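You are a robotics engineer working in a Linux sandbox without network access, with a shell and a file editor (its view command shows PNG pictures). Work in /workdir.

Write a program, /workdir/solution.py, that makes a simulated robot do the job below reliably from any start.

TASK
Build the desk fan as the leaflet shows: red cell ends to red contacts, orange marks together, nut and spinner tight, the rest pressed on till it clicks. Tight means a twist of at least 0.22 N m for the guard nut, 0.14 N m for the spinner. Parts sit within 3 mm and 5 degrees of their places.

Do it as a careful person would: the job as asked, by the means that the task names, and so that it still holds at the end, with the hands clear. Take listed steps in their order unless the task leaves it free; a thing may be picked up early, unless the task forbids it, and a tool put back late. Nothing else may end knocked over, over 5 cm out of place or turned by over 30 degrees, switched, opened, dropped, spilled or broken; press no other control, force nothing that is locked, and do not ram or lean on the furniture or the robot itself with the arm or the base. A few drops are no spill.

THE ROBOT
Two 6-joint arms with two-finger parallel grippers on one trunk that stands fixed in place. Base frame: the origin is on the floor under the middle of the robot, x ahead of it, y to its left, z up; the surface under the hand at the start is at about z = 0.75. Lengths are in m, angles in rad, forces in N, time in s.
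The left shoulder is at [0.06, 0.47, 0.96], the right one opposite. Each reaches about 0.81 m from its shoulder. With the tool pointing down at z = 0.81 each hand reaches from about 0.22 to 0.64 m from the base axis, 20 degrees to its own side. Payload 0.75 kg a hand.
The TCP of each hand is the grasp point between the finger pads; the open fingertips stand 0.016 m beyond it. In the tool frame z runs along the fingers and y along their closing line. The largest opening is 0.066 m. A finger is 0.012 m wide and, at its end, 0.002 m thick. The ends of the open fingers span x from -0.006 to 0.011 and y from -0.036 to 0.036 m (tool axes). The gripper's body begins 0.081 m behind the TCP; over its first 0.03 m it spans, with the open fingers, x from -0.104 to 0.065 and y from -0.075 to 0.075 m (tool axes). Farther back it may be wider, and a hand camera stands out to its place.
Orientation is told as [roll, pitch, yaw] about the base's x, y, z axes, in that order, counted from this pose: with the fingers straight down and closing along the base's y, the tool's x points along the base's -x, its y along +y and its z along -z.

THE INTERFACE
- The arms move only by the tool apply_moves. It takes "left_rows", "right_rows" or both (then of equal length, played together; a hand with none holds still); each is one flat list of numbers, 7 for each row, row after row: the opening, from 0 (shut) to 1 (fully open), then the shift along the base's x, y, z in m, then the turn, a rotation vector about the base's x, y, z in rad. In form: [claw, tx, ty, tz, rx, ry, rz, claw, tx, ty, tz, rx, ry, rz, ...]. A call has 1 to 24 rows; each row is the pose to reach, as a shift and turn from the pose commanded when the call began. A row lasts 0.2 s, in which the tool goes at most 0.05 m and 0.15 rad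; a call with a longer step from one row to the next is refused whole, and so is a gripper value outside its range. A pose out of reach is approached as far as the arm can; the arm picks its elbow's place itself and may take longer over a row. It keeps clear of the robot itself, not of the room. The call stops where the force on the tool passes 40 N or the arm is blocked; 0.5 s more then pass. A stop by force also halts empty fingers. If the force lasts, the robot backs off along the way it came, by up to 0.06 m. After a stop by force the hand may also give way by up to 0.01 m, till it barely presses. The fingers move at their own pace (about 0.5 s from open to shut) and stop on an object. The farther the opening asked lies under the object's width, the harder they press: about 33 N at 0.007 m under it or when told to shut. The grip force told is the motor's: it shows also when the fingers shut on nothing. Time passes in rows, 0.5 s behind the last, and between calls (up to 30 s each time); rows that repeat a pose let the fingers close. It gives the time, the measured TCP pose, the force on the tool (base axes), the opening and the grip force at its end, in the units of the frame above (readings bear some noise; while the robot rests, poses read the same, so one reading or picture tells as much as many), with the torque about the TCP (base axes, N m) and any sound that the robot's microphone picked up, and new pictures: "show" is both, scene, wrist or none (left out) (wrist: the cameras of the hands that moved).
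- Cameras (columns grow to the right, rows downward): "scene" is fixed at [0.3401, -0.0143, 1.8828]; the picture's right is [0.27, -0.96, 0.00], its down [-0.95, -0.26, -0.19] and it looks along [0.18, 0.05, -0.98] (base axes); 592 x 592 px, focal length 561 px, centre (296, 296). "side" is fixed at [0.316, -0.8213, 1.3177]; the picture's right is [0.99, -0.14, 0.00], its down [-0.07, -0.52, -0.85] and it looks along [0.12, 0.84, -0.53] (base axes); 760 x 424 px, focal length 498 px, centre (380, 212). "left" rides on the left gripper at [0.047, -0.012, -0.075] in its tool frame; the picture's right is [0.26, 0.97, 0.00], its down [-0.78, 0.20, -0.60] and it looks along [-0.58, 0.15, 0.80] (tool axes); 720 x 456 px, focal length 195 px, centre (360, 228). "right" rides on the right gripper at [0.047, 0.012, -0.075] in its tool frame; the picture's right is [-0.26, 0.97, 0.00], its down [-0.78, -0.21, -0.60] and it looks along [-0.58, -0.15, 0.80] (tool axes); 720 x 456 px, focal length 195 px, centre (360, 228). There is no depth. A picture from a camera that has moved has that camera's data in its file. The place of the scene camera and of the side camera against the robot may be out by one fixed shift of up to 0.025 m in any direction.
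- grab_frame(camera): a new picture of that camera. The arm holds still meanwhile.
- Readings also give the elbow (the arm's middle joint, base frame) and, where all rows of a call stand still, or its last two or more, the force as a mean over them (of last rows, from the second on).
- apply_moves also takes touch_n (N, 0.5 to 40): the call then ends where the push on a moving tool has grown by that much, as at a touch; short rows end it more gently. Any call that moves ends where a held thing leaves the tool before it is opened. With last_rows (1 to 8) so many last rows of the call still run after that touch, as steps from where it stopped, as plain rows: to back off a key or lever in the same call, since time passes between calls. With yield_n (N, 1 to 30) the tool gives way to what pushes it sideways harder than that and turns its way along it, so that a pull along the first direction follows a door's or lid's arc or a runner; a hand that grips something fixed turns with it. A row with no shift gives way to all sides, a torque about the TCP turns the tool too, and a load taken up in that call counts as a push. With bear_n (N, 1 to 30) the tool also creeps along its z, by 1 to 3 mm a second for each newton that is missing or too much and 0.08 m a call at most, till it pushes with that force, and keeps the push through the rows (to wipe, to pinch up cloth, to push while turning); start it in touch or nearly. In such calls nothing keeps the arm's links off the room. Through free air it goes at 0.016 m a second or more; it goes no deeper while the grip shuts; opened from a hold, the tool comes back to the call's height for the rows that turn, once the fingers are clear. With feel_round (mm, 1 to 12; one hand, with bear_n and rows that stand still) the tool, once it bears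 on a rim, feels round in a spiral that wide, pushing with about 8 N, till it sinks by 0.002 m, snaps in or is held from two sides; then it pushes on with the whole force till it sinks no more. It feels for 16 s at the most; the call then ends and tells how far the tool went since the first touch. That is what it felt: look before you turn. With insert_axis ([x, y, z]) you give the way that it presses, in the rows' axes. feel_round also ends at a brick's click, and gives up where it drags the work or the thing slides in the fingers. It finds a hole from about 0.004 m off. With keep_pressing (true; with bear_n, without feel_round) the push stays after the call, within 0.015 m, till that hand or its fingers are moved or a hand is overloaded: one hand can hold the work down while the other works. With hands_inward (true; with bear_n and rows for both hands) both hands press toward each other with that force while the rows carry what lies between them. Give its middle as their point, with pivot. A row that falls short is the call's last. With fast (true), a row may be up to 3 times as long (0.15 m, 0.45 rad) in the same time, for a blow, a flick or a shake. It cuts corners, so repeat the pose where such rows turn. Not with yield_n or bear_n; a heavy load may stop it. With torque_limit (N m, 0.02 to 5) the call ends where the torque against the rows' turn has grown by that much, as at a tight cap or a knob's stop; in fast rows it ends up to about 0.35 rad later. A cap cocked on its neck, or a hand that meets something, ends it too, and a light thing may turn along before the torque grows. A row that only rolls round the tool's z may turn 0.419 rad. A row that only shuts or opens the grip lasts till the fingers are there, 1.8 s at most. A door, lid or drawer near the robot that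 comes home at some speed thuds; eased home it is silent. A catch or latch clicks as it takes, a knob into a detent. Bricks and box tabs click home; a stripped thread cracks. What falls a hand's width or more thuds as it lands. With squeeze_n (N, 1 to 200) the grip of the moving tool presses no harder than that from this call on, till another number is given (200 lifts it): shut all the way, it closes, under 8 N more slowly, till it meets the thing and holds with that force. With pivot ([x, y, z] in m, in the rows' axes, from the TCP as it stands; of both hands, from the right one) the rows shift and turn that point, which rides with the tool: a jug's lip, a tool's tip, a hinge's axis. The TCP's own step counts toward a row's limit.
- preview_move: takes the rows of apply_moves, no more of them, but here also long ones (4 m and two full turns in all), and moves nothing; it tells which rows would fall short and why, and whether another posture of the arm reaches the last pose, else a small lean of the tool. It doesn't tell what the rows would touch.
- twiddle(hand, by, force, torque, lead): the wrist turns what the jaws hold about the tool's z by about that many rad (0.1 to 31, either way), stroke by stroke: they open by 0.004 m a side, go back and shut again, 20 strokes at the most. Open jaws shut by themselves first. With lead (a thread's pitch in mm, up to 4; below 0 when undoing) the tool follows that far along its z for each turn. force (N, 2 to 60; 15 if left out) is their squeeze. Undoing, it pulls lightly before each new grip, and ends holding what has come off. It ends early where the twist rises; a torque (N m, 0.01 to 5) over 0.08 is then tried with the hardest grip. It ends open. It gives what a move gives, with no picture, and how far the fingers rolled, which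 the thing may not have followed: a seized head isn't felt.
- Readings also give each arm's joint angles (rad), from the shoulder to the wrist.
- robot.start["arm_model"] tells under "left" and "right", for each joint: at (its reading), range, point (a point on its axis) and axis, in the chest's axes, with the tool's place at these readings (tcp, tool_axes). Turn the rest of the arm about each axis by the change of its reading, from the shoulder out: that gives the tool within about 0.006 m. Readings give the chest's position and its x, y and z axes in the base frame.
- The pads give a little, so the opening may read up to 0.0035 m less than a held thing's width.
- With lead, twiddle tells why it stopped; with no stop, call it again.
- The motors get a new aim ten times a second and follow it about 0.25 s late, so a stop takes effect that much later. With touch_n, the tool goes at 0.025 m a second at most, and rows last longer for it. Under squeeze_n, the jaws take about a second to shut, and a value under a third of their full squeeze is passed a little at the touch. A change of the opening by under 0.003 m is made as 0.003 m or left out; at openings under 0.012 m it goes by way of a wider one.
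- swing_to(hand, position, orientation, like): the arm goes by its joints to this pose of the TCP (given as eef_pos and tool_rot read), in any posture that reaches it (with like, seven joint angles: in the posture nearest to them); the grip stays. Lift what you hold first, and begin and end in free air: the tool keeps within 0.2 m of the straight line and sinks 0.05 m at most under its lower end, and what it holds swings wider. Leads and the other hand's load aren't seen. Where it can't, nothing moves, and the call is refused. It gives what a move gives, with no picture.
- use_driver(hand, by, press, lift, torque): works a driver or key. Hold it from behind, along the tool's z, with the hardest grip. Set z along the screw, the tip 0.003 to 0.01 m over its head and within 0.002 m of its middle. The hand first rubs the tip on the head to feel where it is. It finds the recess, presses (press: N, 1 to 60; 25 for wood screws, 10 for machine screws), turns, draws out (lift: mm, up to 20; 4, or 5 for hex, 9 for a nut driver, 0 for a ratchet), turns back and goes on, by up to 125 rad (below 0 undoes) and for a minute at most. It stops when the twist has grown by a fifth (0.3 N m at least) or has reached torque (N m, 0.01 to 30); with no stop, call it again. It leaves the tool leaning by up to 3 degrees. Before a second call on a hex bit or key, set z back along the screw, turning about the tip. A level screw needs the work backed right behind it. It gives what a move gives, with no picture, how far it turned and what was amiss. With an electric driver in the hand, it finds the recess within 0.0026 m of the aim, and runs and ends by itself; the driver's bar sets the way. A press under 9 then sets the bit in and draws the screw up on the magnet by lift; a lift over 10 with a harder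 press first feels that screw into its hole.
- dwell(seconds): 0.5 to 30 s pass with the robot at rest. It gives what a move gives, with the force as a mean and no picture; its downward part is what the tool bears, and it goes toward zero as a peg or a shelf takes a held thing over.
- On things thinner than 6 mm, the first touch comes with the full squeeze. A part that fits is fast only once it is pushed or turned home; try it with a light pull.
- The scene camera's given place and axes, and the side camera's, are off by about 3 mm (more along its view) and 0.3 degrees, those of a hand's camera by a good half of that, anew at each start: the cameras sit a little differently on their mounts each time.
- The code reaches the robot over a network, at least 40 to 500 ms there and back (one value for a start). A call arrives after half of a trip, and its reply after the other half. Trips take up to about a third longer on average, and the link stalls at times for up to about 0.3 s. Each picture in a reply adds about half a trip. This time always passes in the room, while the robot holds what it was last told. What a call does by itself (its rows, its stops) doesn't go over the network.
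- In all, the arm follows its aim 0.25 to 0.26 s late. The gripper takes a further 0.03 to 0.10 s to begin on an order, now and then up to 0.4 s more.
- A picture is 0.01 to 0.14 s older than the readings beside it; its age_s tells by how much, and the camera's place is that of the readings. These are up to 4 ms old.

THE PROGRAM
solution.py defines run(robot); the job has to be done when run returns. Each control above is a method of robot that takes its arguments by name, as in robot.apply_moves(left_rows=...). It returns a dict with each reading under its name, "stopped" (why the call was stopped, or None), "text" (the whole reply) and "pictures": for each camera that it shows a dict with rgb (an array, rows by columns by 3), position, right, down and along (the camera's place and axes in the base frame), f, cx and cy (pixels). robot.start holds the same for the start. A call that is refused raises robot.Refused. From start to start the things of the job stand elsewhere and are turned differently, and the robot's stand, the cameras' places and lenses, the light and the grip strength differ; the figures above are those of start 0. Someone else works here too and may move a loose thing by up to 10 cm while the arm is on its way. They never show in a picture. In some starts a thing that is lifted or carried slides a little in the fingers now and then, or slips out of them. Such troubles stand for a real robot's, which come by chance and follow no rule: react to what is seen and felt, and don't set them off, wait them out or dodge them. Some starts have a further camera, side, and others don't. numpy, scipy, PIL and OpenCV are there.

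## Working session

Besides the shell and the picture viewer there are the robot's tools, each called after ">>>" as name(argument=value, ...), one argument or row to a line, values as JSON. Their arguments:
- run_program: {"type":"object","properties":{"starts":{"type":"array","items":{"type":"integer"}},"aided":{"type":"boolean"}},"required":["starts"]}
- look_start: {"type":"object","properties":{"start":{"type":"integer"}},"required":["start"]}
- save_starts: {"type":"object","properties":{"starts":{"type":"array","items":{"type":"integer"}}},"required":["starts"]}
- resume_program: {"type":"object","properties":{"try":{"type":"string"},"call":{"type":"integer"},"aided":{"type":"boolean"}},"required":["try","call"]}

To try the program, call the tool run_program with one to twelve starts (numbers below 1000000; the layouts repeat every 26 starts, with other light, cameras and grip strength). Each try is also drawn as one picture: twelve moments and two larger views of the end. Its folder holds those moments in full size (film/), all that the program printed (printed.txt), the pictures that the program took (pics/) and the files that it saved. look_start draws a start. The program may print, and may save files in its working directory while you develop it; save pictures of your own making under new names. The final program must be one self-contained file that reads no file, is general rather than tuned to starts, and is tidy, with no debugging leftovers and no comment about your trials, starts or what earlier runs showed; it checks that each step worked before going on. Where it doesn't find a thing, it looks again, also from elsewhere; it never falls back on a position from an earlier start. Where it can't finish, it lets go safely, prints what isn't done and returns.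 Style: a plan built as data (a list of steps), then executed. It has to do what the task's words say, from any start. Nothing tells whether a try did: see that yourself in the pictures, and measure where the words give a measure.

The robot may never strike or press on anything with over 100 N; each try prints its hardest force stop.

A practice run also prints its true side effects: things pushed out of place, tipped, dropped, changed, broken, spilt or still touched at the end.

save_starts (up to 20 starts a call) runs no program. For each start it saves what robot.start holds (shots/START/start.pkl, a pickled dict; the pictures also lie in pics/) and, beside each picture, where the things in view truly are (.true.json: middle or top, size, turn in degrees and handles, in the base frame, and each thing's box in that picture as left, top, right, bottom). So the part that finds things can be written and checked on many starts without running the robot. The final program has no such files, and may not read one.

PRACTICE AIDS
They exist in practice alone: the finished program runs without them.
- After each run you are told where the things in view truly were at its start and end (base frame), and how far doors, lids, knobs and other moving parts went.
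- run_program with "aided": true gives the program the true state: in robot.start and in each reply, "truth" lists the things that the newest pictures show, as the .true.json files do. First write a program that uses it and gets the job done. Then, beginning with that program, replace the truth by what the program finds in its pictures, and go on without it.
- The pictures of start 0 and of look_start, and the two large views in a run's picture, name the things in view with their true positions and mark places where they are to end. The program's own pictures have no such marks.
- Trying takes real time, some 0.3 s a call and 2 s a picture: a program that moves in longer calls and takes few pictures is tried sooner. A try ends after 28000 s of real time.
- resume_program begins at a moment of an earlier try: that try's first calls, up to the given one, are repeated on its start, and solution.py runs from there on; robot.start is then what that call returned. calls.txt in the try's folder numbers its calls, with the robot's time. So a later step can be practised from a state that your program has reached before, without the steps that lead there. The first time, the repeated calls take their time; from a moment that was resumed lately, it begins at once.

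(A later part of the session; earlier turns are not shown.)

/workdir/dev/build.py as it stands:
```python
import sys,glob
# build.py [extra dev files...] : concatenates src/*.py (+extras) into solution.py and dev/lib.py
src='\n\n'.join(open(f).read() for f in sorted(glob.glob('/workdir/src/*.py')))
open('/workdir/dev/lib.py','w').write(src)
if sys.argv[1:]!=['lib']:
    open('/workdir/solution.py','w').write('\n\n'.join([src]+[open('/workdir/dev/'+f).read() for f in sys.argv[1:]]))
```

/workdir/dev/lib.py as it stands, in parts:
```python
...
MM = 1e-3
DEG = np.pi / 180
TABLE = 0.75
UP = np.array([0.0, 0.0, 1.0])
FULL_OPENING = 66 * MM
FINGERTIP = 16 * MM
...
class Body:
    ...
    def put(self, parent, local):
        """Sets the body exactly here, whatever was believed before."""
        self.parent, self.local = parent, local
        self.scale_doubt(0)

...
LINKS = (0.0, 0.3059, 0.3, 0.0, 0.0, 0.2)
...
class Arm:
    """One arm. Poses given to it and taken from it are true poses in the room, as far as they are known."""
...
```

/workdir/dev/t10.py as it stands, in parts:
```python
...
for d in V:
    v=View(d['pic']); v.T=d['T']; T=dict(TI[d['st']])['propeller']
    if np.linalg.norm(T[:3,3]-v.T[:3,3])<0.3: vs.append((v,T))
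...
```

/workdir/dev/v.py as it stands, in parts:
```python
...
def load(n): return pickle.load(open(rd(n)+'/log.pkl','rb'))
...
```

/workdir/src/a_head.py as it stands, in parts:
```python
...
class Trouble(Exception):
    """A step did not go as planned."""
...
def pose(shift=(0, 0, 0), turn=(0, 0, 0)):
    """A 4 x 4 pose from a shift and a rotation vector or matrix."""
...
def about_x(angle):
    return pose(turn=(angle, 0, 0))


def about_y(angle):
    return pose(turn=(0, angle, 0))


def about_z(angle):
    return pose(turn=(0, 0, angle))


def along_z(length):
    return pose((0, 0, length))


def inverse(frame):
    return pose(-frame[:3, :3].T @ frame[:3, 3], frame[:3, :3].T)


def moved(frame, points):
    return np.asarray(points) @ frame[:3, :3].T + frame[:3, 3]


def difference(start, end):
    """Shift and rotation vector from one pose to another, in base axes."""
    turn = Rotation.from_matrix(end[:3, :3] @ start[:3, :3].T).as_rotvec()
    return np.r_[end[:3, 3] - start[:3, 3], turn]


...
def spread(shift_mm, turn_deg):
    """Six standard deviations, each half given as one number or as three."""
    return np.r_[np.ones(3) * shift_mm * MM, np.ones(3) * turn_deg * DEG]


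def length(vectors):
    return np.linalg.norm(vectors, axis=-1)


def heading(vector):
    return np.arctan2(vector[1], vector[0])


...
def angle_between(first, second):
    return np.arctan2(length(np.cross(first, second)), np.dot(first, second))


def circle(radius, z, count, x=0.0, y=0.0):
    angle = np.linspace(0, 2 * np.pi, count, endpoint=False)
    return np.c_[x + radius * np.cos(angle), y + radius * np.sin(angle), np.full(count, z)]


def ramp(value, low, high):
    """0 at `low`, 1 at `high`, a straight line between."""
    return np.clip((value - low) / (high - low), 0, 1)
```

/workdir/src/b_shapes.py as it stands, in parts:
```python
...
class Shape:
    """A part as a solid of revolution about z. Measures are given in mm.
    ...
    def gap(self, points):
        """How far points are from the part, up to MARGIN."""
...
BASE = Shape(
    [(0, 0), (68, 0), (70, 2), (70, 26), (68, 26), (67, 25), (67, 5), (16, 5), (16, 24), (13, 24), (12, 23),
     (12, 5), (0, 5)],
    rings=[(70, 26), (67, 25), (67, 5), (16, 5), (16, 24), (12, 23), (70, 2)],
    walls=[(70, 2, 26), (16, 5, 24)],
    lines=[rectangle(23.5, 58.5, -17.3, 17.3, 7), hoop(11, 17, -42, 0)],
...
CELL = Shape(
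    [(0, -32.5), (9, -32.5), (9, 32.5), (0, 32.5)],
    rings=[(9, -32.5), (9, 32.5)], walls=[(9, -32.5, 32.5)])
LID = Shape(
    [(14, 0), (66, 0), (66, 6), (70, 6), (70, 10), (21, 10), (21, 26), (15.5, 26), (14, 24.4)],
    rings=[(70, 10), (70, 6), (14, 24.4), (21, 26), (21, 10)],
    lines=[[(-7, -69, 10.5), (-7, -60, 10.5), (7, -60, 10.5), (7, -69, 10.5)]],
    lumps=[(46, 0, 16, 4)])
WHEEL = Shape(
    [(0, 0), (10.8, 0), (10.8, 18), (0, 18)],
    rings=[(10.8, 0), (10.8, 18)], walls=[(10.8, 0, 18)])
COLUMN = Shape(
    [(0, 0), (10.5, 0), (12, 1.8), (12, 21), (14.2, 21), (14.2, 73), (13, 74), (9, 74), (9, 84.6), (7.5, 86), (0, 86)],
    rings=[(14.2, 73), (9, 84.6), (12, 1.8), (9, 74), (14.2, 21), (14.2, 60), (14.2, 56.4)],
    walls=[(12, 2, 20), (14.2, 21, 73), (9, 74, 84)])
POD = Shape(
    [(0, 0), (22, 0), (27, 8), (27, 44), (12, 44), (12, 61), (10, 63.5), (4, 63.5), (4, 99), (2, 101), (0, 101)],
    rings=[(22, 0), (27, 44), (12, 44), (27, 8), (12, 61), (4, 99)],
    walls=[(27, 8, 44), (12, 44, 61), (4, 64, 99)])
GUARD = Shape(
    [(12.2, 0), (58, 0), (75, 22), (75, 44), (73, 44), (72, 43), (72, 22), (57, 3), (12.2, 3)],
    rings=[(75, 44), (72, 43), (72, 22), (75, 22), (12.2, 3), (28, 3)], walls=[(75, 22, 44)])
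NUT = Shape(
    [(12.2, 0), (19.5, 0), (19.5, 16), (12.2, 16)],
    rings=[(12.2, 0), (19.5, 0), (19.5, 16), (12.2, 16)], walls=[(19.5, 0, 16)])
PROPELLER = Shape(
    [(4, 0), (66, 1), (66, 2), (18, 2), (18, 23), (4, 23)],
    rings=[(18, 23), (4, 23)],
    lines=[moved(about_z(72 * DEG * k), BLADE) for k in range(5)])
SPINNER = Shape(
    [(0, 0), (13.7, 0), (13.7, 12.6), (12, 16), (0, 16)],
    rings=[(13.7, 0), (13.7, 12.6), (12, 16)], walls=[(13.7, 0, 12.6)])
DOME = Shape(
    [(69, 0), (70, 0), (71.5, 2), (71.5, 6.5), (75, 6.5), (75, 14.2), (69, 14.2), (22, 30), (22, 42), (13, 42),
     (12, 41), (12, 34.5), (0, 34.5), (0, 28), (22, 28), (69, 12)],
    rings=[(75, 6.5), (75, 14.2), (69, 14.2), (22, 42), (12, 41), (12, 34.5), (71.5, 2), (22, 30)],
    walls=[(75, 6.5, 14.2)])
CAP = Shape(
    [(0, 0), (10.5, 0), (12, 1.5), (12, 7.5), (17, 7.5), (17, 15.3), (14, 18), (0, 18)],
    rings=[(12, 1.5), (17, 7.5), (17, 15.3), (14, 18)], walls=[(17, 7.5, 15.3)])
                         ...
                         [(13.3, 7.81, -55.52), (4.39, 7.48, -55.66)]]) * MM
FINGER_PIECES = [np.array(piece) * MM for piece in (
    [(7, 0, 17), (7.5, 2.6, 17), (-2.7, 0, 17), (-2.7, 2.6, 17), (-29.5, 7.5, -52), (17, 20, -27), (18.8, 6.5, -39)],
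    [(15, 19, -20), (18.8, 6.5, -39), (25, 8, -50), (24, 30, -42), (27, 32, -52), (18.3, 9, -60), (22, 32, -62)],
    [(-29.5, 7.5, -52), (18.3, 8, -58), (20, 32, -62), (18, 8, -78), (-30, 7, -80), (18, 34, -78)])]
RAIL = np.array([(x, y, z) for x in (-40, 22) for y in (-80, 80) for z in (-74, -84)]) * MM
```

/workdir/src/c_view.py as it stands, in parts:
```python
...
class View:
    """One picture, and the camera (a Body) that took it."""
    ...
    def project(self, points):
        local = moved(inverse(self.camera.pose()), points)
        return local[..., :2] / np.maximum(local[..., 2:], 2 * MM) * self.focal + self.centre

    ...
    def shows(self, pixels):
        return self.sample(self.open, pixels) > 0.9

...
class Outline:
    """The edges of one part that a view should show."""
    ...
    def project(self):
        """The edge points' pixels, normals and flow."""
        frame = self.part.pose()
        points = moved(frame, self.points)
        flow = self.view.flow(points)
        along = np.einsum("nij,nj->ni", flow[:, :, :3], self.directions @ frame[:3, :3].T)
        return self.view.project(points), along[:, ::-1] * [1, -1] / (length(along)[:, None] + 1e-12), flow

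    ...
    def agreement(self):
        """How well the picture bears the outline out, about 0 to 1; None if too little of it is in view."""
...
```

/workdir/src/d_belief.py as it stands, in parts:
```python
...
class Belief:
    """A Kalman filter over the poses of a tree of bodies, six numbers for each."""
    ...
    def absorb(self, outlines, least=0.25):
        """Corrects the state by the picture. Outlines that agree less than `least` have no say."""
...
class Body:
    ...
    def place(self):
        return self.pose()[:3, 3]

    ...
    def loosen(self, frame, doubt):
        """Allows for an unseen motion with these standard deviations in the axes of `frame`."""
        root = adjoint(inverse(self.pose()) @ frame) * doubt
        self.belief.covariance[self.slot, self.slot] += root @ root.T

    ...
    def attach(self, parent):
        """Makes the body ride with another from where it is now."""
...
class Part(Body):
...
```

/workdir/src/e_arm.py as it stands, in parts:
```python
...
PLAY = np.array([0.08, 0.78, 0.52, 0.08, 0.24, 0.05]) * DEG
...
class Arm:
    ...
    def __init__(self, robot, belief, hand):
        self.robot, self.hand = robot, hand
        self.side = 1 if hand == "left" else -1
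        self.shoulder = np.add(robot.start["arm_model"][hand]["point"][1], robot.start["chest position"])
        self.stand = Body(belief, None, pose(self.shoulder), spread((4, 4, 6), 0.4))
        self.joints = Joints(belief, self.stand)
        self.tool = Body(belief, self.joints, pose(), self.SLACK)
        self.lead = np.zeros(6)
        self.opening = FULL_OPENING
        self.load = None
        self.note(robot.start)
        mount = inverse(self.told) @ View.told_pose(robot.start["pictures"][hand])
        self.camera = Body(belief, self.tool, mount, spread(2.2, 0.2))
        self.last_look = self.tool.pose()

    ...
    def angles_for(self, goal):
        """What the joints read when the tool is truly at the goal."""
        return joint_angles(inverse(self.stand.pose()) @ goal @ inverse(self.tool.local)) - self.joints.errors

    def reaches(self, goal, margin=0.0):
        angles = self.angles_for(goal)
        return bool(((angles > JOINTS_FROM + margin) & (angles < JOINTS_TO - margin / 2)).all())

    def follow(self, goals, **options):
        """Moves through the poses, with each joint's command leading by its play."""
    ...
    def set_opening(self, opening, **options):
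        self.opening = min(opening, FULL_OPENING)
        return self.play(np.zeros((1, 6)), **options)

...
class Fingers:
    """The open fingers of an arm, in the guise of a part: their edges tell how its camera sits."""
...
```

View /tmp/a.png

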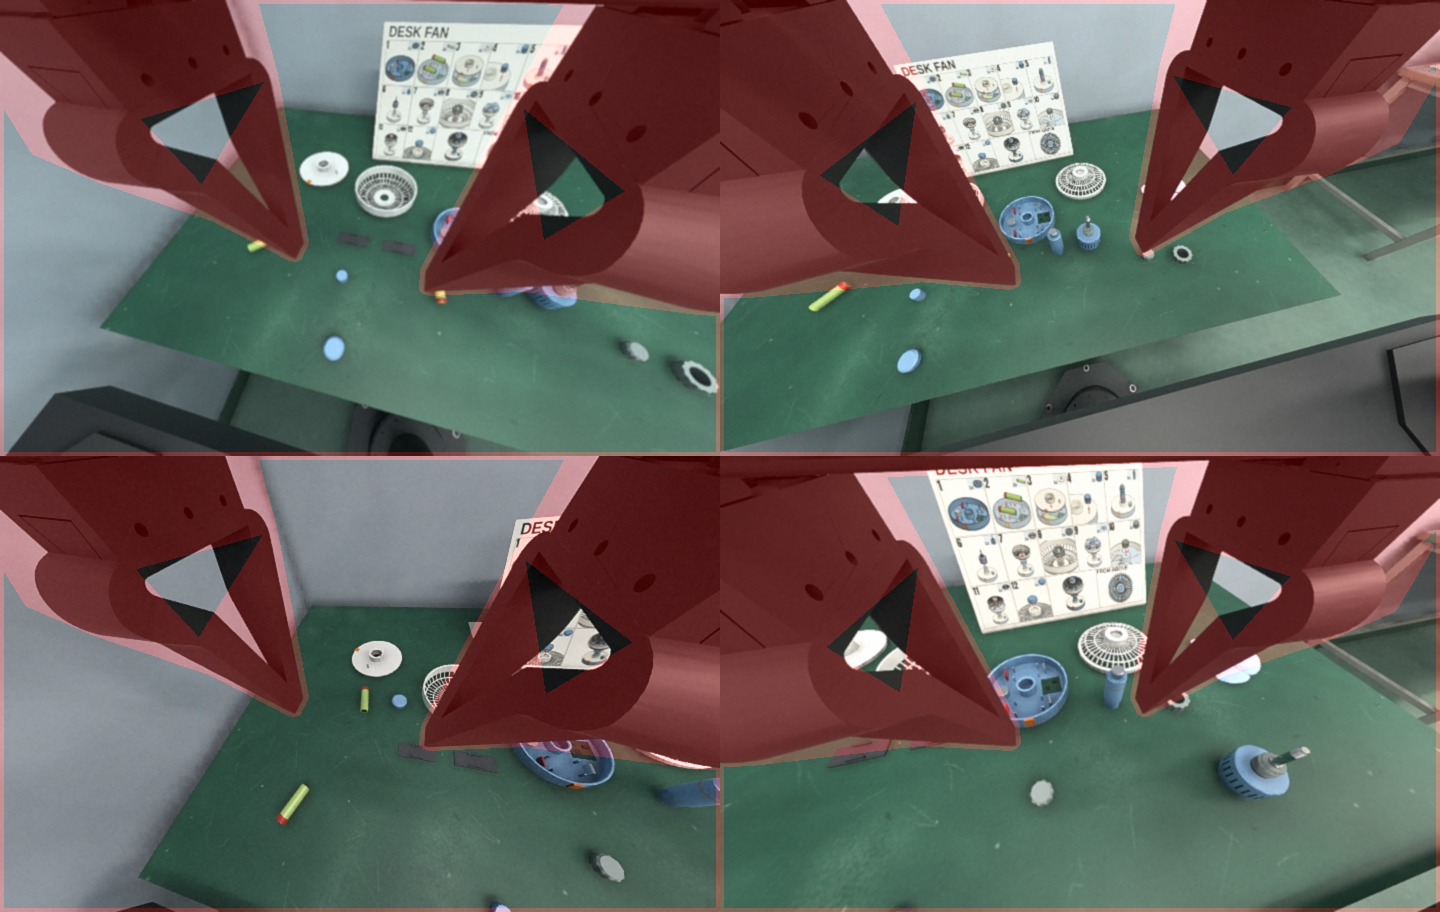

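```bash
cd /workdir/src
python - <<'E'
s=open('b_shapes.py').read()
a=s.index('FINGER_PIECES'); b=s.index('RAIL =')
s=s[:a]+'''FINGER_PIECES = [np.array(piece) * MM for piece in (
    [(7, 0, 17), (7.5, 2.6, 17), (-2.7, 0, 17), (-2.7, 2.6, 17), (-29.5, 7.5, -52), (17, 20, -27), (18.3, 8, -58)],
    [(15, 19, -20), (18.8, 6.5, -39), (25, 8, -50), (24, 30, -42), (27, 32, -52), (18.3, 9, -60), (22, 32, -62)],
    [(-29.5, 7.5, -52), (18.3, 8, -58), (20, 32, -62), (18, 12, -78), (-30, 12, -80), (18, 34, -78)])]
'''+s[b:]
open('b_shapes.py','w').write(s)
E
cat > g_bench.py <<'E'
# ---------------------------------------------------------------- looking and moving about the bench

def box_points(xs, ys, zs, pitch):
    """Points on the faces of a box whose ranges are given in mm."""
    grid = np.stack(np.meshgrid(*(np.linspace(a, b, 2 + int((b - a) / pitch)) for a, b in (xs, ys, zs))), -1)
    grid = grid.reshape(-1, 3)
    return grid[((grid == grid.min(0)) | (grid == grid.max(0))).any(1)] * MM


FINGER_CLOUD = np.array([(x, y, 16 - back) for back in (0, 5, 10, 17, 25, 35, 45, 57, 70, 85)
                         for x in (-3 - 0.36 * back, 2 - 0.08 * back, 7.5 + 0.22 * back)
                         for y in (0.09 * back, 2.5 + 0.41 * back)]) * MM
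HAND_CLOUD = np.vstack([box_points((-60, 35), (-78, 78), (-125, -73), 15),
                        box_points((-130, 68), (-40, 40), (-125, -73), 15),
                        box_points((-45, 45), (-45, 45), (-240, -150), 30)])


def gripper_cloud(opening):
    finger = FINGER_CLOUD + [0, opening / 2, 0]
    return np.vstack([finger, finger * [1, -1, 1], HAND_CLOUD])


def polar(arm, frame):
    """A pose of the tool as heading and distance from the shoulder, height, tilt outward, lean and roll."""
    away = frame[:2, 3] - arm.shoulder[:2]
    turn = about_y(np.pi) @ about_z(-heading(away)) @ frame
    pitch, lean, roll = Rotation.from_matrix(turn[:3, :3]).as_euler("YXZ")
    return np.array([heading(away), length(away), frame[2, 3], -pitch, lean, roll])


def from_polar(arm, direction, distance, z, tilt=0.0, lean=0.0, roll=0.0):
    return (pose((*arm.shoulder[:2], z), direction * UP) @ pose((distance, 0, 0), (0, np.pi - tilt, 0))
            @ about_x(lean) @ about_z(roll))


def straight(start, end, pitch):
    """Poses from behind `start` up to `end`."""
    step = difference(start, end)
    count = 1 + int(max(length(step[:3]) / pitch, length(step[3:]) / 0.12))
    return [pose(start[:3, 3] + share * step[:3], share * step[3:]) @ pose(turn=start[:3, :3])
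            for share in np.arange(1, count + 1) / count]


class Bench:
    """The arms, the parts and what is in the way."""

    def __init__(self, robot, shapes):
        self.robot = robot
        self.belief = Belief()
        self.arms = [Arm(robot, self.belief, hand) for hand in ("left", "right")]
        self.parts = {name: Part(self.belief, name, shape) for name, shape in shapes.items()}
        for arm in self.arms:
            self.belief.absorb([Outline(View(robot.start["pictures"][arm.hand], arm.camera), Fingers(arm), [])])

    def known(self, but=()):
        return [part for part in self.parts.values() if part.known and part not in but]

    def outline(self, view, part):
        return Outline(view, part, self.known(but=[part]))

    def look(self, arm, *unsure):
        """Takes a picture with a hand's camera and corrects first the arm by it, then each unsure part."""
        view = arm.view()
        self.belief.absorb([self.outline(view, part) for part in self.known(but=unsure)])
        for part in unsure:
            self.belief.absorb([self.outline(view, part)])
        return view

    def room(self, cloud, frames, but=()):
        """For each pose, how far the cloud keeps from everything except the table and the parts in `but`."""
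        frames = np.asarray(frames)
        points = cloud @ frames[:, :3, :3].transpose(0, 2, 1) + frames[:, None, :3, 3]
        gaps = np.full(len(frames), Shape.MARGIN * MM)
        low, high = points.min(1), points.max(1)
        for part in self.known(but):
            frame = part.pose()
            near = length(np.clip(frame[:3, 3], low, high) - frame[:3, 3]) < part.shape.extent + 0.03
            if near.any():
                gaps[near] = np.minimum(gaps[near], part.shape.gap(moved(inverse(frame), points[near])).min(1))
        return gaps

    def route(self, arm, goal):
        """Poses that lead up, across and down to the goal, no higher than needed."""
        start, end = polar(arm, arm.tool.pose()), polar(arm, goal)
        cloud, carried = gripper_cloud(arm.width), []
        if arm.load:
            carried = [part for part in self.known() if arm.load in (part, part.parent)]
            cloud = np.vstack([cloud, moved(arm.load.local, arm.load.shape.cloud)])

        def leg(first, last):
            change = abs(last - first) / [0.06, 0.035, 0.03, 0.1, 0.1, 0.11]
            frames = []
            for values in np.linspace(first, last, 2 + int(length(change))):
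                wrist_height = values[2] + LINKS[5] * np.cos(values[3]) - arm.shoulder[2]
                values[1] = min(values[1], np.sqrt(0.603 ** 2 - wrist_height ** 2) + LINKS[5] * np.sin(values[3]))
                frames.append(from_polar(arm, *values))
            return frames

        for height in max(start[2], end[2]) + np.arange(0, 0.32, 0.02):
            first, last = (np.r_[values[:2], height, values[3:]] for values in (start, end))
            across = leg(first, last)
            lowest = min(moved(frame, cloud)[:, 2].min() for frame in across)
            if min(self.room(cloud, across, carried).min(), lowest - TABLE) > 18 * MM:
                return leg(start, first)[1:] + across + leg(last, end)[:-1] + [goal]
        raise Trouble(f"the {arm.hand} arm finds no free way")

    def travel(self, arm, goal):
        stopped = arm.follow(self.route(arm, goal))["stopped"]
        if stopped:
            raise Trouble(f"the {arm.hand} arm was stopped: {stopped}")

    def park(self, arm):
        goal = from_polar(arm, -arm.side * 88 * DEG, 0.24, 1.05)
        if length(goal[:3, 3] - arm.tool.place()) > 0.05:
            self.travel(arm, goal)

    def glide(self, arm, goal, pitch=10 * MM, within=None, **options):
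        """Goes straight to the goal; corrects a few times if it ends farther off than `within`."""
        arm.follow(straight(arm.tool.pose(), goal, pitch), **options)
        for _ in range(3 if within else 0):
            miss = difference(arm.tool.pose(), goal)[:3]
            if arm.reply["stopped"] or length(miss * [1, 1, 0.7]) < within:
                break
            arm.follow([goal])
        return arm.reply
E
cat > ../dev/z0.py <<'E'
# ======== dev harness
import pickle, time, os, glob, json, sys, traceback
np.set_printoptions(precision=1, suppress=True, linewidth=200)
TRUE_NAMES={'desk fan base':'base','base lid':'lid','speed wheel':'wheel','column':'column','motor pod':'pod','deep guard':'guard','guard nut':'nut','propeller':'propeller','spinner':'spinner','domed guard':'dome','hub cap':'cap','battery cell':'cell'}
class Spy:
    def __init__(s, robot): s.robot=robot; s.start=robot.start; s.truth=robot.start.get('truth'); s.n=0; s.f=open('log.txt','w'); s.time=robot.start.get('time_s'); s.last=robot.start; s.np=0
    def __getattr__(s, name):
        if name.startswith('__'): raise AttributeError(name)
        f=getattr(s.robot,name)
        if name=='Refused': return f
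        def g(**k):
            t=time.time(); r=f(**k); s.n+=1
            if r.get('truth'): s.truth=r['truth']
            if 'time_s' in r: s.time=r['time_s']
            hs=[h for h in('left','right') if h+'_rows' in k or k.get('hand')==h]
            a={x:(v if 'rows' not in x or x=='last_rows' else (len(v)//7,(np.array(v[-7:])*[66,1e3,1e3,1e3,57.3,57.3,57.3]).round(1).tolist())) for x,v in k.items()}
            std=('pictures','truth','text','time_s','chest','eef_pos','tool_rot','_force','torque','gripper_width','joint angles','elbow')
            line=f"{s.n} t={s.time} {name} {a} ->"
            if name!='preview_move':
                for h in hs: line+=f" p={(np.array(r[h+'_eef_pos'])*1e3).round(1).tolist()} F={r[h+'_force']} M={r[h+'_ft_torque']} w={r[h+'_gripper_width']*1e3:.1f} g={r[h+'_finger_force']}"
            else: line+=r['text']
            line+=' '+str({x:v for x,v in r.items() if v is not None and not any(q in x for q in std)} or '')+f" [{time.time()-t:.1f}s]"
            s.say(line); s.last=r
            return r
        return g
    def say(s,*a): print(*a,file=s.f,flush=True)
SPY=None
def say(*a): SPY.say('  #',*a)
def mmdeg(d): return np.asarray(d)*np.r_[[1e3]*3,[57.3]*3]
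def overlay(bench,view,s=2):
    im=cv2.resize(np.clip(view.image,0,255).astype(np.uint8),None,fx=s,fy=s,interpolation=cv2.INTER_CUBIC); txt=[]
    for p in bench.known():
        o=bench.outline(view,p)
        if len(o.points)<3: continue
        u=o.project()[0]; u=u[view.shows(u)]; ag=o.agreement()
        if ag is not None: txt.append(f'{p.name}:{ag:.2f}')
        for q in (u+.5)*s-.5: cv2.circle(im,tuple(np.round(q*8).astype(int)),5,(255,0,255),-1,cv2.LINE_AA,3)
    return (im[::-1,::-1] if view.camera.parent else im),txt
class Pk(pickle.Pickler):
    def persistent_id(s,o):
        if isinstance(o,Spy): return 'robot'
        if isinstance(o,(type,Shape)):
            for k,v in globals().items():
                if v is o and (isinstance(o,Shape) or o.__module__==Spy.__module__): return k
class Un(pickle.Unpickler):
    def persistent_load(s,k): return SPY if k=='robot' else globals()[k]
def snap(bench,view,tag=''):
    im,txt=overlay(bench,view); cv2.imwrite(f'v{SPY.n:04d}.jpg',im[...,::-1],[1,85]); say('look',tag,' '.join(txt))
_look=Bench.look
def look(self,arm,*unsure,**k):
    with open(f'b{SPY.n+1:04d}.pkl','wb') as f: Pk(f).dump(self)
    before=[p.pose() for p in unsure]; T=arm.tool.pose()
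    v=_look(self,arm,*unsure,**k); snap(self,v)
    say('  tool moved',mmdeg(difference(T,arm.tool.pose())),*[f'{p.name} {mmdeg(difference(b,p.pose()))}' for p,b in zip(unsure,before)])
    if SPY.truth:
        say('  vs truth',*[f'{p.name}{(p.place()-t[:3,3])*1e3}' for p in (unsure or self.known()) for t in [true_pose(p)] if t is not None])
    return v
Bench.look=look
def true_poses(tl):
    out=[]
    for a in tl:
        n=TRUE_NAMES.get(a['name'])
        if not n or 'centre' not in a: continue
        T=pose((*a['centre'][:2],a['foot_top_z'][0]),UP*a.get('yaw',0)*DEG)
        if n=='cell': T[2,3]=a['centre'][2]; T=T@about_y(np.pi/2)
        if n in('base','lid'): T=T@pose((0,1.5*MM,0))
        out.append((n,T))
    return out
def true_pose(p):
    c=[T for n,T in true_poses(SPY.truth) if n in p.name]
    return min(c,key=lambda T:length(T[:3,3]-p.place())) if c else None
def checkpoint(state,tag):
    if 'time_s' not in SPY.last: SPY.dwell(seconds=0.5)
    key='%.2f_%s_%s'%(SPY.time,SPY.last['left_eef_pos'][0],SPY.last['right_eef_pos'][0])
    with open(f'ck_{key}.pkl','wb') as f: Pk(f).dump((state,tag,SPY.n))
    say('CHECKPOINT',tag,SPY.n,key); print('ck',tag,SPY.n,end='; ')
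def restore():
    r=SPY.start
    if not r.get('time_s'): return None,None
    c=[f for f in glob.glob('/workdir/runs/*/ck_*.pkl') if abs(float(f.split('ck_')[1].split('_')[0])-r['time_s'])<20]
    def d(f):
        t,a,b=map(float,f.split('ck_')[1][:-4].split('_')); return abs(t-r['time_s'])*1e-3+abs(a-r['left_eef_pos'][0])+abs(b-r['right_eef_pos'][0]),-os.path.getmtime(f)
    f=min(c,key=d); state,tag,SPY.n=Un(open(f,'rb')).load(); print('restored',f,tag,d(f)[0]); return state,tag
def run(robot):
    global SPY
    SPY=Spy(robot)
    try: main(SPY)
    except Exception: print(traceback.format_exc()[-900:])
E
cat > ../dev/e4.py <<'E'
SH={'base':BASE,'cell 1':CELL,'cell 2':CELL,'lid':LID,'wheel':WHEEL,'column':COLUMN,'pod':POD,'guard':GUARD,'nut':NUT,'propeller':PROPELLER,'spinner':SPINNER,'dome':DOME,'cap':CAP}
def setup(robot):
    b=Bench(robot,SH); k=1
    for n,T in true_poses(robot.truth):
        if n=='cell': n=f'cell {k}'; k+=1
        p=b.parts[n]; p.put(None,T); p.known=True; p.loosen(pose(T[:3,3]),spread((3,3,0) if n=='propeller' else (.6,.6,0),(0,0,1)))
    for arm in b.arms: b.park(arm)
    for arm in b.arms:
        s=arm.side
        for az,rho,z,tilt,lean,roll in [(-45,.45,.95,0,0,0),(-45,.52,.90,0,0,-80),(-25,.45,.90,-15,0,0),(-15,.45,.90,0,0,80),(-15,.55,.90,25,0,0)]:
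            g=from_polar(arm,s*az*DEG,rho,z,tilt*DEG,lean,s*roll*DEG); b.travel(arm,g); say('miss',mmdeg(difference(g,arm.tool.pose())))
            b.look(arm); say(arm.joints.errors/DEG,mmdeg(difference(pose(arm.shoulder),arm.stand.local)))
        b.park(arm)
    return b
E
cat > ../dev/e5.py <<'E'
def main(robot):
    b=setup(robot); checkpoint(b,'surveyed')
E
cd ..; python dev/build.py z0.py e4.py e5.py
```

```text
(no output)
```

>>> run_program(
  starts=[0],
  aided=true,
)

```text
start 0: the program ran to its end; ended at 82 s after 26 calls; force stops 0; side effects: none; picture: runs/007_start0/film.png
truly, at the start (base frame, m): desk fan base middle [0.564, 0.05, 0.763], turned -90.0 degrees; deep guard middle [0.651, 0.242, 0.772], turned -178.0 degrees; propeller middle [0.572, -0.34, 0.761], turned 130.0 degrees; battery cell middle [0.441, 0.104, 0.759], turned 8.0 degrees; battery cell middle [0.462, 0.491, 0.759], turned 132.0 degrees; base lid middle [0.722, 0.431, 0.763], turned -112.0 degrees; speed wheel middle [0.421, 0.296, 0.759], turned 41.0 degrees; column middle [0.459, -0.015, 0.793], turned 161.0 degrees; motor pod middle [0.467, -0.091, 0.8], turned -134.0 degrees; guard nut middle [0.381, -0.283, 0.758], turned 36.0 degrees; spinner middle [0.399, -0.211, 0.758], turned -51.0 degrees; domed guard middle [0.678, -0.115, 0.771], turned -88.0 degrees; hub cap middle [0.298, 0.277, 0.759], turned -157.0 degrees; cell rest middle [0.513, 0.19, 0.754], turned -90.0 degrees; cell rest middle [0.513, 0.295, 0.754], turned -90.0 degrees
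truly, at the end (base frame, m): desk fan base middle [0.564, 0.05, 0.763], turned -90.0 degrees; deep guard middle [0.651, 0.242, 0.772], turned -178.0 degrees; propeller middle [0.572, -0.34, 0.761], turned 130.0 degrees; battery cell middle [0.441, 0.104, 0.759], turned 8.0 degrees; battery cell middle [0.462, 0.491, 0.759], turned 132.0 degrees; base lid middle [0.722, 0.431, 0.763], turned -112.0 degrees; speed wheel middle [0.421, 0.296, 0.759], turned 41.0 degrees; column middle [0.459, -0.015, 0.793], turned 161.0 degrees; motor pod middle [0.467, -0.091, 0.8], turned -134.0 degrees; guard nut middle [0.381, -0.283, 0.758], turned 36.0 degrees; spinner middle [0.399, -0.211, 0.758], turned -51.0 degrees; domed guard middle [0.678, -0.115, 0.771], turned -88.0 degrees; hub cap middle [0.298, 0.277, 0.759], turned -157.0 degrees
ck surveyed 26;
```

```bash
cd /workdir/runs/007*; cut -c1-260 log.txt; tail -3 calls.txt | cut -c1-200
```

```text
1 t=4.9 apply_moves {'left_rows': (20, [66.0, -280.2, 2.9, -19.5, -1.2, -0.6, -88.0])} -> p=[69.6, 232.0, 1052.4] F=[-0.7, -9.6, 4.9] M=[0.21, -0.13, 0.03] w=65.9 g=0.0 {"left joints allow a turn about the tool's z of": [2.967, -2.967]} [3.4s]
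2 t=10.0 apply_moves {'right_rows': (20, [66.0, -214.8, -177.0, -34.7, 1.2, -0.1, 87.8])} -> p=[69.1, -232.4, 1055.0] F=[1.1, 8.6, 4.3] M=[-0.23, 0.1, -0.02] w=65.9 g=0.1 {"right joints allow a turn about the tool's z of": [2.967, -2.967]} [3.1s]
3 t=15.1 apply_moves {'left_rows': (21, [66.0, 308.2, -79.7, -109.9, 1.4, -0.1, 43.4])} -> p=[375.3, 153.5, 941.6] F=[1.3, -1.5, 4.9] M=[0.05, 0.2, 0.01] w=65.9 g=0.1 {"left joints allow a turn about the tool's z of": [2.967, -2.967]} [3.6s]
  # miss [-3.   1.5 -8.4  0.4  0.2  0.2]
4 t=15.1 grab_frame {'camera': 'left'} -> {'taken': ''} [1.8s]
  # look  base:0.77 cell 1:0.76 cell 2:0.70 lid:0.83 wheel:0.92 column:0.53 pod:0.51 propeller:0.73 dome:0.77 cap:0.88
  #   tool moved [-0.1  8.6  0.3 -0.2  4.3 -1.5]
  #   vs truth base[-0.2  0.   0. ] cell 1[ 0.  -0.2  0. ] cell 2[0.  0.4 0. ] lid[-0.2 -0.2  0. ] wheel[ 0.1 -0.2  0. ] column[-0. -0.  0.] pod[-0.   0.1  0. ] guard[0. 0. 0.] nut[ 0. -0.  0.] propeller[ 2.4  1.7 -0. ] spinner[-0.  0.  0.] dome[0.  0.1 0. ] c
  # [ 1.   0.3 -0.  -2.7  2.6  3.4] [ 6.   2.   2.6 -0.2  0.3  0.3]
5 t=20.8 apply_moves {'left_rows': (19, [66.0, 49.3, -58.3, -47.3, -2.1, -4.3, 81.3])} -> p=[424.3, 96.3, 895.5] F=[1.7, -2.2, 4.4] M=[0.1, 0.19, 0.04] w=65.9 g=0.1 {"left joints allow a turn about the tool's z of": [4.538, -1.571]} [3.6s]
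  # miss [-2.8  4.3 -5.6  1.5  0.4  0. ]
6 t=20.8 grab_frame {'camera': 'left'} -> {'taken': ''} [1.6s]
  # look  base:0.91 cell 1:0.85 lid:0.75 column:0.70 guard:0.72 dome:0.90 cap:0.84
  #   tool moved [ 0.1 -0.5  0.5  0.1  0.1  0. ]
  #   vs truth base[-0.3  0.1  0. ] cell 1[-0. -0.  0.] cell 2[0.  0.4 0. ] lid[-0.2 -0.2  0. ] wheel[ 0.1 -0.2  0. ] column[ 0. -0.  0.] pod[-0.   0.2  0. ] guard[ 0. -0.  0.] nut[ 0. -0.  0.] propeller[ 2.3  1.8 -0. ] spinner[-0.  0.  0.] dome[-0.   0.1  0. 
  # [ 0.9  0.1  0.1 -2.6  2.8  3.2] [ 7.2  1.7  1.4 -0.3  0.3  0.3]
7 t=26.2 apply_moves {'left_rows': (19, [66.0, 42.7, 180.1, 11.7, 2.9, 16.6, -59.4])} -> p=[468.1, 275.5, 894.3] F=[16.3, -8.8, -2.9] M=[-0.04, -0.32, -0.03] w=65.9 g=0.1 {'left_mean force': [16.55, -8.17, -2.63], 'right_mean force': [0.29, 3.89, 1.43], "left 
  # miss [-2.2  1.  -4.5  0.2  1.5  0.5]
8 t=26.2 grab_frame {'camera': 'left'} -> {'taken': ''} [1.5s]
  # look  base:0.86 cell 2:0.81 wheel:0.95 guard:0.85
  #   tool moved [ 1.3 -1.   1.3 -0.  -0.1 -0. ]
  #   vs truth base[-0.3  0.   0. ] cell 1[-0.  -0.1  0. ] cell 2[0.1 0.3 0. ] lid[-0.2 -0.2  0. ] wheel[ 0.  -0.2  0. ] column[ 0.1 -0.1  0. ] pod[-0.   0.1  0. ] guard[0.1 0.1 0. ] nut[ 0. -0.  0.] propeller[ 2.3  1.9 -0. ] spinner[-0.  0.  0.] dome[-0.   0.
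  # [ 0.7 -0.1  0.1 -3.   2.9  3.1] [10.2  3.4  0.4 -0.   0.1  0.2]
9 t=31.4 apply_moves {'left_rows': (18, [66.0, 28.1, 75.6, 6.2, -9.2, -6.8, -71.2])} -> p=[495.1, 350.4, 902.4] F=[11.2, -3.0, -3.0] M=[-0.04, -0.18, -0.01] w=65.9 g=0.0 {'left_mean force': [14.6, -4.28, -1.71], 'right_mean force': [0.0, 2.96, 1.06], "left joi
  # miss [-1.1  0.   2.1 -0.8  1.3 -0.3]
10 t=31.4 grab_frame {'camera': 'left'} -> {'taken': ''} [2.0s]
  # look  base:0.65 cell 1:0.62 lid:0.84 column:0.45 pod:0.31 guard:0.84 nut:0.45 propeller:0.50 spinner:0.75 dome:0.70
  #   tool moved [ 0.5 -0.5 -0.1 -0.1  0.1  0. ]
  #   vs truth base[-0.3  0.1  0. ] cell 1[ 0.1 -0.1  0. ] cell 2[0.1 0.4 0. ] lid[-0.2 -0.2  0. ] wheel[ 0.  -0.3  0. ] column[ 0.2 -0.2  0. ] pod[-0.2  0.2  0. ] guard[0.2 0.1 0. ] nut[ 0. -0.  0.] propeller[ 2.1  2.3 -0. ] spinner[-0.  -0.1  0. ] dome[-0.1 
  # [ 0.6  0.   0.2 -3.1  3.   3. ] [11.   3.6  0.3 -0.1 -0.   0.2]
11 t=36.7 apply_moves {'left_rows': (18, [66.0, 93.3, -29.8, -11.1, -25.7, -16.7, 77.0])} -> p=[588.9, 319.8, 903.2] F=[2.8, -1.1, 4.2] M=[0.15, 0.22, -0.01] w=65.9 g=0.0 {"left joints allow a turn about the tool's z of": [3.142, -2.967]} [3.0s]
  # miss [-1.2 -0.3 -2.1  1.4  0.8  0.5]
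12 t=36.7 grab_frame {'camera': 'left'} -> {'taken': ''} [1.4s]
  # look  base:0.84 lid:0.90 guard:0.85 dome:0.83
  #   tool moved [-0.4 -0.4 -0.4 -0.   0.2 -0. ]
  #   vs truth base[-0.3  0.1  0. ] cell 1[ 0.1 -0.1  0. ] cell 2[0.1 0.4 0. ] lid[-0.3 -0.2  0. ] wheel[ 0.  -0.3  0. ] column[ 0.1 -0.2  0. ] pod[-0.2  0.2  0. ] guard[0.2 0.1 0. ] nut[ 0. -0.  0.] propeller[ 2.1  2.3 -0. ] spinner[ 0.  -0.1  0. ] dome[-0.  
  # [ 0.5  0.1  0.3 -3.   2.8  2.9] [11.4  3.7  1.4 -0.2 -0.   0.2]
13 t=43.2 apply_moves {'left_rows': (24, [66.0, -378.6, -166.6, 156.2, 9.7, 12.2, -46.8])} -> p=[213.9, 152.1, 1054.9] F=[4.7, -10.9, 2.5] M=[-0.23, -0.13, -0.01] w=65.9 g=0.1 {"left joints allow a turn about the tool's z of": [3.142, -2.967]} [3.8s]
14 t=46.2 apply_moves {'left_rows': (10, [66.0, -144.3, 64.7, -2.5, 7.6, 2.3, -24.0])} -> p=[66.4, 215.8, 1053.4] F=[-0.1, -9.4, 3.8] M=[-0.26, -0.03, -0.05] w=65.9 g=0.0 {'left_mean force': [0.13, -9.26, 3.66], 'right_mean force': [0.0, 2.17, 0.22], "left joi
15 t=51.3 apply_moves {'right_rows': (21, [66.0, 308.6, 80.0, -111.4, -1.2, -0.6, -43.2])} -> p=[375.8, -153.2, 946.0] F=[1.5, 0.5, 4.7] M=[-0.09, 0.23, -0.02] w=65.9 g=0.0 {"right joints allow a turn about the tool's z of": [2.967, -2.967]} [4.0s]
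  # miss [-2.5 -1.6 -4.  -0.4  0.2 -0.2]
16 t=51.3 grab_frame {'camera': 'right'} -> {'taken': ''} [1.7s]
  # look  base:0.75 cell 1:0.84 lid:0.74 column:0.57 pod:0.69 guard:0.71 nut:0.65 propeller:0.89 spinner:0.72 dome:0.84
  #   tool moved [-4.6  8.3  1.7  4.  -0.4  1.8]
  #   vs truth base[-0.4  0.1  0. ] cell 1[ 0. -0.  0.] cell 2[0.1 0.4 0. ] lid[-0.3 -0.2  0. ] wheel[ 0.1 -0.2  0. ] column[ 0.1 -0.1  0. ] pod[-0.2  0.4  0. ] guard[0.2 0.1 0. ] nut[ 0.  -0.2  0. ] propeller[ 1.9  2.4 -0. ] spinner[ 0.1 -0.1  0. ] dome[-0.  
  # [ 0.1 -0.5  0.1  2.5 -2.5 -2.3] [-3.4 -4.4 -3.4  0.2 -0.   0. ]
17 t=56.6 apply_moves {'right_rows': (18, [66.0, 54.4, 39.1, -53.4, -4.5, -3.6, -81.8])} -> p=[428.7, -115.5, 891.8] F=[1.7, 2.0, 5.4] M=[-0.2, 0.11, 0.0] w=65.9 g=0.0 {"right joints allow a turn about the tool's z of": [1.571, -4.363]} [3.4s]
  # miss [-3.8 -4.2 -6.8 -1.7  0.1  0.1]
18 t=56.6 grab_frame {'camera': 'right'} -> {'taken': ''} [2.0s]
  # look  base:0.87 column:0.79 pod:0.78 nut:0.74 propeller:0.75 spinner:0.63 dome:0.81
  #   tool moved [-0.5 -1.3 -0.9  0.2  0.1 -0.1]
  #   vs truth base[-0.4  0.2  0. ] cell 1[0. 0. 0.] cell 2[0.1 0.4 0. ] lid[-0.3 -0.2  0. ] wheel[ 0.1 -0.2  0. ] column[ 0.1 -0.1  0. ] pod[-0.1  0.3  0. ] guard[0.2 0.2 0. ] nut[ 0.  -0.3  0. ] propeller[ 1.8  2.4 -0. ] spinner[ 0.1 -0.3  0. ] dome[-0.   0.
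  # [-0.  -0.1 -0.2  2.7 -2.8 -2.5] [-6.2 -5.8 -0.7  0.1  0.  -0. ]
19 t=62.1 apply_moves {'right_rows': (19, [66.0, 35.8, -173.5, 18.6, 4.0, 21.5, 58.2])} -> p=[466.6, -287.1, 896.6] F=[17.6, 8.4, -3.2] M=[0.16, -0.28, -0.01] w=65.9 g=0.1 {'left_mean force': [-0.65, -4.48, 0.22], 'right_mean force': [17.66, 8.66, -2.43], "rig
  # miss [-2.  -0.9 -5.8 -0.4  1.6 -0.3]
20 t=62.1 grab_frame {'camera': 'right'} -> {'taken': ''} [1.6s]
  # look  nut:0.68 propeller:0.93 spinner:0.72 dome:0.69
  #   tool moved [-2.1 -1.3 -0.3 -0.1 -0.   0.1]
  #   vs truth base[-0.4  0.2  0. ] cell 1[ 0. -0.  0.] cell 2[0.1 0.4 0. ] lid[-0.3 -0.2  0. ] wheel[ 0.  -0.2  0. ] column[ 0.1 -0.1  0. ] pod[-0.1  0.3  0. ] guard[0.2 0.2 0. ] nut[ 0.1 -0.3  0. ] propeller[ 2.   2.4 -0. ] spinner[ 0.1 -0.2  0. ] dome[0.  0
  # [-0.4 -0.2 -0.2  2.4 -3.  -3. ] [-10.4  -2.5   0.6   0.1   0.3  -0.1]
21 t=67.3 apply_moves {'right_rows': (18, [66.0, 28.6, -70.7, 3.2, 17.5, -4.3, 69.7])} -> p=[493.2, -358.8, 901.7] F=[16.7, 4.2, -2.4] M=[-0.13, 0.27, 0.0] w=65.9 g=0.0 {'left_mean force': [-0.11, -3.75, 0.4], 'right_mean force': [16.16, 4.42, -1.45], "right j
  # miss [-1.9 -2.   1.7  0.7  1.6  0.2]
22 t=67.3 grab_frame {'camera': 'right'} -> {'taken': ''} [4.7s]
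  # look  base:0.64 cell 1:0.46 cell 2:0.40 lid:0.55 wheel:0.65 column:0.46 pod:0.62 guard:0.63 propeller:0.94 spinner:0.70 dome:0.81 cap:0.49
  #   tool moved [-0.4  0.4 -0.1 -0.2  0.   0. ]
  #   vs truth base[-0.4  0.2  0. ] cell 1[ 0. -0.  0.] cell 2[0.1 0.4 0. ] lid[-0.3 -0.2  0. ] wheel[ 0.  -0.2  0. ] column[ 0.1 -0.1  0. ] pod[-0.2  0.3  0. ] guard[0.2 0.2 0. ] nut[ 0.1 -0.3  0. ] propeller[ 2.1  2.2 -0. ] spinner[ 0.1 -0.2  0. ] dome[0.1 0
  # [-0.4 -0.4 -0.1  2.3 -3.  -3. ] [-10.5  -2.1   0.3  -0.    0.4  -0.1]
23 t=72.5 apply_moves {'right_rows': (18, [66.0, 97.3, 30.2, -20.2, 17.2, -19.0, -79.0])} -> p=[591.6, -330.5, 891.6] F=[2.6, 0.7, 4.7] M=[-0.06, 0.26, 0.0] w=65.9 g=0.0 {"right joints allow a turn about the tool's z of": [2.967, -3.142]} [5.0s]
  # miss [-0.8 -1.7 -4.3 -1.5  1.  -0.6]
24 t=72.5 grab_frame {'camera': 'right'} -> {'taken': ''} [1.6s]
  # look  base:0.90 propeller:0.94 dome:0.76
  #   tool moved [-0.6  0.5 -0.3 -0.1  0.   0. ]
  #   vs truth base[-0.4  0.2  0. ] cell 1[0. 0. 0.] cell 2[0.1 0.4 0. ] lid[-0.3 -0.2  0. ] wheel[ 0.  -0.2  0. ] column[ 0.1 -0.1  0. ] pod[-0.2  0.3  0. ] guard[0.2 0.2 0. ] nut[ 0.1 -0.4  0. ] propeller[ 2.1  2.1 -0. ] spinner[ 0.1 -0.2  0. ] dome[ 0.2 -0.
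  # [-0.4 -0.4  0.1  2.2 -3.2 -2.9] [-10.3  -1.9   1.5   0.    0.5  -0.1]
25 t=79.1 apply_moves {'right_rows': (24, [66.0, -391.5, 152.4, 160.5, -11.0, 13.3, 50.4])} -> p=[203.6, -172.8, 1050.2] F=[4.7, 11.0, 2.9] M=[0.23, -0.11, 0.0] w=65.9 g=0.0 {"right joints allow a turn about the tool's z of": [2.967, -2.967]} [4.4s]
26 t=81.8 apply_moves {'right_rows': (9, [66.0, -116.1, -63.0, -0.1, -6.9, 1.9, 20.9])} -> p=[86.6, -237.8, 1052.6] F=[0.9, 9.8, 2.8] M=[0.27, -0.1, -0.02] w=65.9 g=0.1 {'left_mean force': [-0.15, -2.05, 0.23], 'right_mean force': [1.04, 9.38, 3.15], "right jo
  # CHECKPOINT surveyed 26 81.80_0.0659_0.0866
24 73.0 s grab_frame
25 79.1 s apply_moves
26 81.8 s apply_moves
```

```bash
cd /workdir; sed -i 's/spread((4, 4, 6), 0.4)/spread(8, 0.4)/' src/e_arm.py
sed -i "s/'joint angles','elbow')/'joint angles','elbow','joints allow','taken','mean force')/" dev/z0.py
cat > src/h_skills.py <<'E'
# ---------------------------------------------------------------- taking and putting

@dataclass(frozen=True)
class Grip:
    """Where the fingertips go on a part, in mm: their height, the width between them, how far off its axis."""
    height: float
    width: float
    aside: float = 0.0


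GRIPS = {BASE: Grip(9, 3, 68.5), CELL: Grip(-4.5, 18), LID: Grip(13, 42), WHEEL: Grip(4, 21.6),
         COLUMN: Grip(46, 28.4), POD: Grip(22, 54), GUARD: Grip(26, 3, 73.5), NUT: Grip(4, 39),
         PROPELLER: Grip(15, 36), SPINNER: Grip(3.5, 27.4), DOME: Grip(32.5, 44), CAP: Grip(8.5, 34)}


def level_frame(part):
    """The part's frame; for a cell, one with x along it and z upward."""
    frame = part.pose()
    if part.shape is not CELL:
        return frame
    axis = frame[:3, 2]
    return pose(frame[:3, 3], heading(axis) * UP) @ about_y(-np.arcsin(axis[2]))


def raised(frame, height):
    return along_z(height) @ frame


def grasps(bench, arm, part):
    """The poses in which the arm can take the part, as (cost, pose, opening), the best first."""
    grip, frame = GRIPS[part.shape], level_frame(part)
    if part.shape is CELL:
        choices = [(a, tilt, lean) for a in (0, 180) for tilt in range(-40, 41, 10) for lean in range(-24, 25, 8)]
    else:
        choices = [(a, tilt, 0) for a in range(0, 360, 15) for tilt in (0, 8, 16, 24, 32, 40, 50, 60, 70)]
    found = []
    for angle, tilt, lean in np.array(choices) * DEG:
        for aside in {grip.aside, -grip.aside}:
            height = grip.height + 4 * np.sin(abs(tilt)) + 10 * np.sin(abs(lean))
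            tool = (frame @ about_z(angle) @ pose(np.array([0, aside, height]) * MM) @ about_x(lean)
                    @ about_y(np.pi - tilt) @ along_z(-FINGERTIP + 8 * MM * np.sin(abs(tilt))))
            if arm.reaches(tool, 0.03) and arm.reaches(raised(tool, 0.03)):
                roll = arm.angles_for(tool)[5]
                found.append((4 * abs(tilt) + 6 * abs(lean) + 0.1 * roll ** 2 + 2 * ramp(abs(roll), 2, 3), tool))
    found = sorted(found, key=lambda item: item[0])[:40]
    result = []
    for cost, tool in found:
        opening = min((grip.width + 14) * MM, FULL_OPENING)
        cloud = gripper_cloud(opening)
        room = bench.room(cloud, [raised(tool, h) for h in (0, 0.015, 0.04)], but=[part]).min()
        own = part.shape.gap(moved(inverse(part.pose()) @ tool, cloud)).min()
        if room > 1 * MM and moved(tool, HAND_CLOUD)[:, 2].min() > TABLE + 8 * MM:
            result.append((cost + 3 * ramp(room, 12 * MM, 0) ** 2 + ramp(own, 3 * MM, 0), tool, opening))
    return sorted(result, key=lambda item: item[0])
E
cat >> dev/e4.py <<'E'
def miss(arm,g,tag=''): say('miss',tag,mmdeg(difference(g,arm.tool.pose())),'lead',arm.lead/PLAY)
def tiltof(p): return round(angle_between(level_frame(p)[:3,2],UP)/DEG,1)
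def take(b,arm,part,ok=lambda t:True,lift=.03,sq=200):
    cost,tool,op=[g for g in grasps(b,arm,part) if ok(g[1])][0]; say('TAKE',part.name,arm.hand,cost,polar(arm,tool)*[57.3,1e3,1e3,57.3,57.3,57.3])
    rel=inverse(level_frame(part))@tool; g=GRIPS[part.shape]
    h=(9*MM if part.shape is CELL else part.shape.top if part.shape is not POD else .044)-g.height*MM
    arm.opening=FULL_OPENING
    b.travel(arm,raised(tool,h+.03)); part.loosen(pose(part.place()),spread((1,1,0),(0,0,1))); b.look(arm,part)
    tool=level_frame(part)@rel; arm.opening=op
    b.glide(arm,raised(tool,h+.006)); miss(arm,raised(tool,h+.006))
    b.glide(arm,raised(tool,.003),pitch=5*MM); miss(arm,raised(tool,.003))
    b.glide(arm,tool); miss(arm,tool)
    arm.set_opening(0,squeeze_n=sq); miss(arm,tool,'closed')
    part.attach(arm.tool); arm.load=part; part.loosen(arm.tool.pose()@along_z(.01),spread(1.5,3))
    b.glide(arm,raised(tool,lift)); miss(arm,raised(tool,lift),'lifted')
    b.look(arm,part); say('tilt',tiltof(part))
def hover(b,arm,goal,h,tolx=.5*MM):
    p=arm.load
    b.travel(arm,raised(goal@inverse(p.local),h+.02)); p.loosen(arm.tool.pose()@along_z(.01),spread(1,2)); b.look(arm,p)
    g=raised(goal@inverse(p.local),h+.008); b.glide(arm,g,pitch=5*MM); miss(arm,g)
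    g=raised(goal@inverse(p.local),h+.003); b.glide(arm,g,pitch=5*MM); miss(arm,g)
def where(p,goal,tag=''): say('AT',tag,p.name,mmdeg(difference(goal,p.pose())))
def release(b,arm,parent,up=.04,extra=12):
    p=arm.load; arm.set_opening((GRIPS[p.shape].width+extra)*MM); p.attach(parent); arm.load=None
    b.glide(arm,raised(arm.tool.pose(),up))
def put(b,arm,goal):
    p=arm.load; hover(b,arm,goal,0.002)
    b.glide(arm,raised(goal@inverse(p.local),-.004),touch_n=3); where(p,goal,'down')
    release(b,arm,None); f=level_frame(p); T=pose((*f[:2,3],goal[2,3]),heading(f[:3,0])*UP)
    p.put(None,T@inverse(f)@p.pose()); p.loosen(T,spread((2,2,0),(0,0,2))); arm.set_opening(1); b.look(arm,p)
E
cat > dev/e5.py <<'E'
def main(robot):
    b,tag=restore(); L,R=b.arms; P=b.parts
    for a in b.arms: a.stand.loosen(a.stand.pose(),spread(.3,0))
    base=P['base']; take(b,L,base); checkpoint(b,'base held')
    put(b,L,pose((.32,-.03,TABLE),UP*-110*DEG)); checkpoint(b,'base put')
    c=P['cell 1']; take(b,L,c); checkpoint(b,'cell held')
E
python dev/build.py z0.py e4.py e5.py
```

```text
(no output)
```

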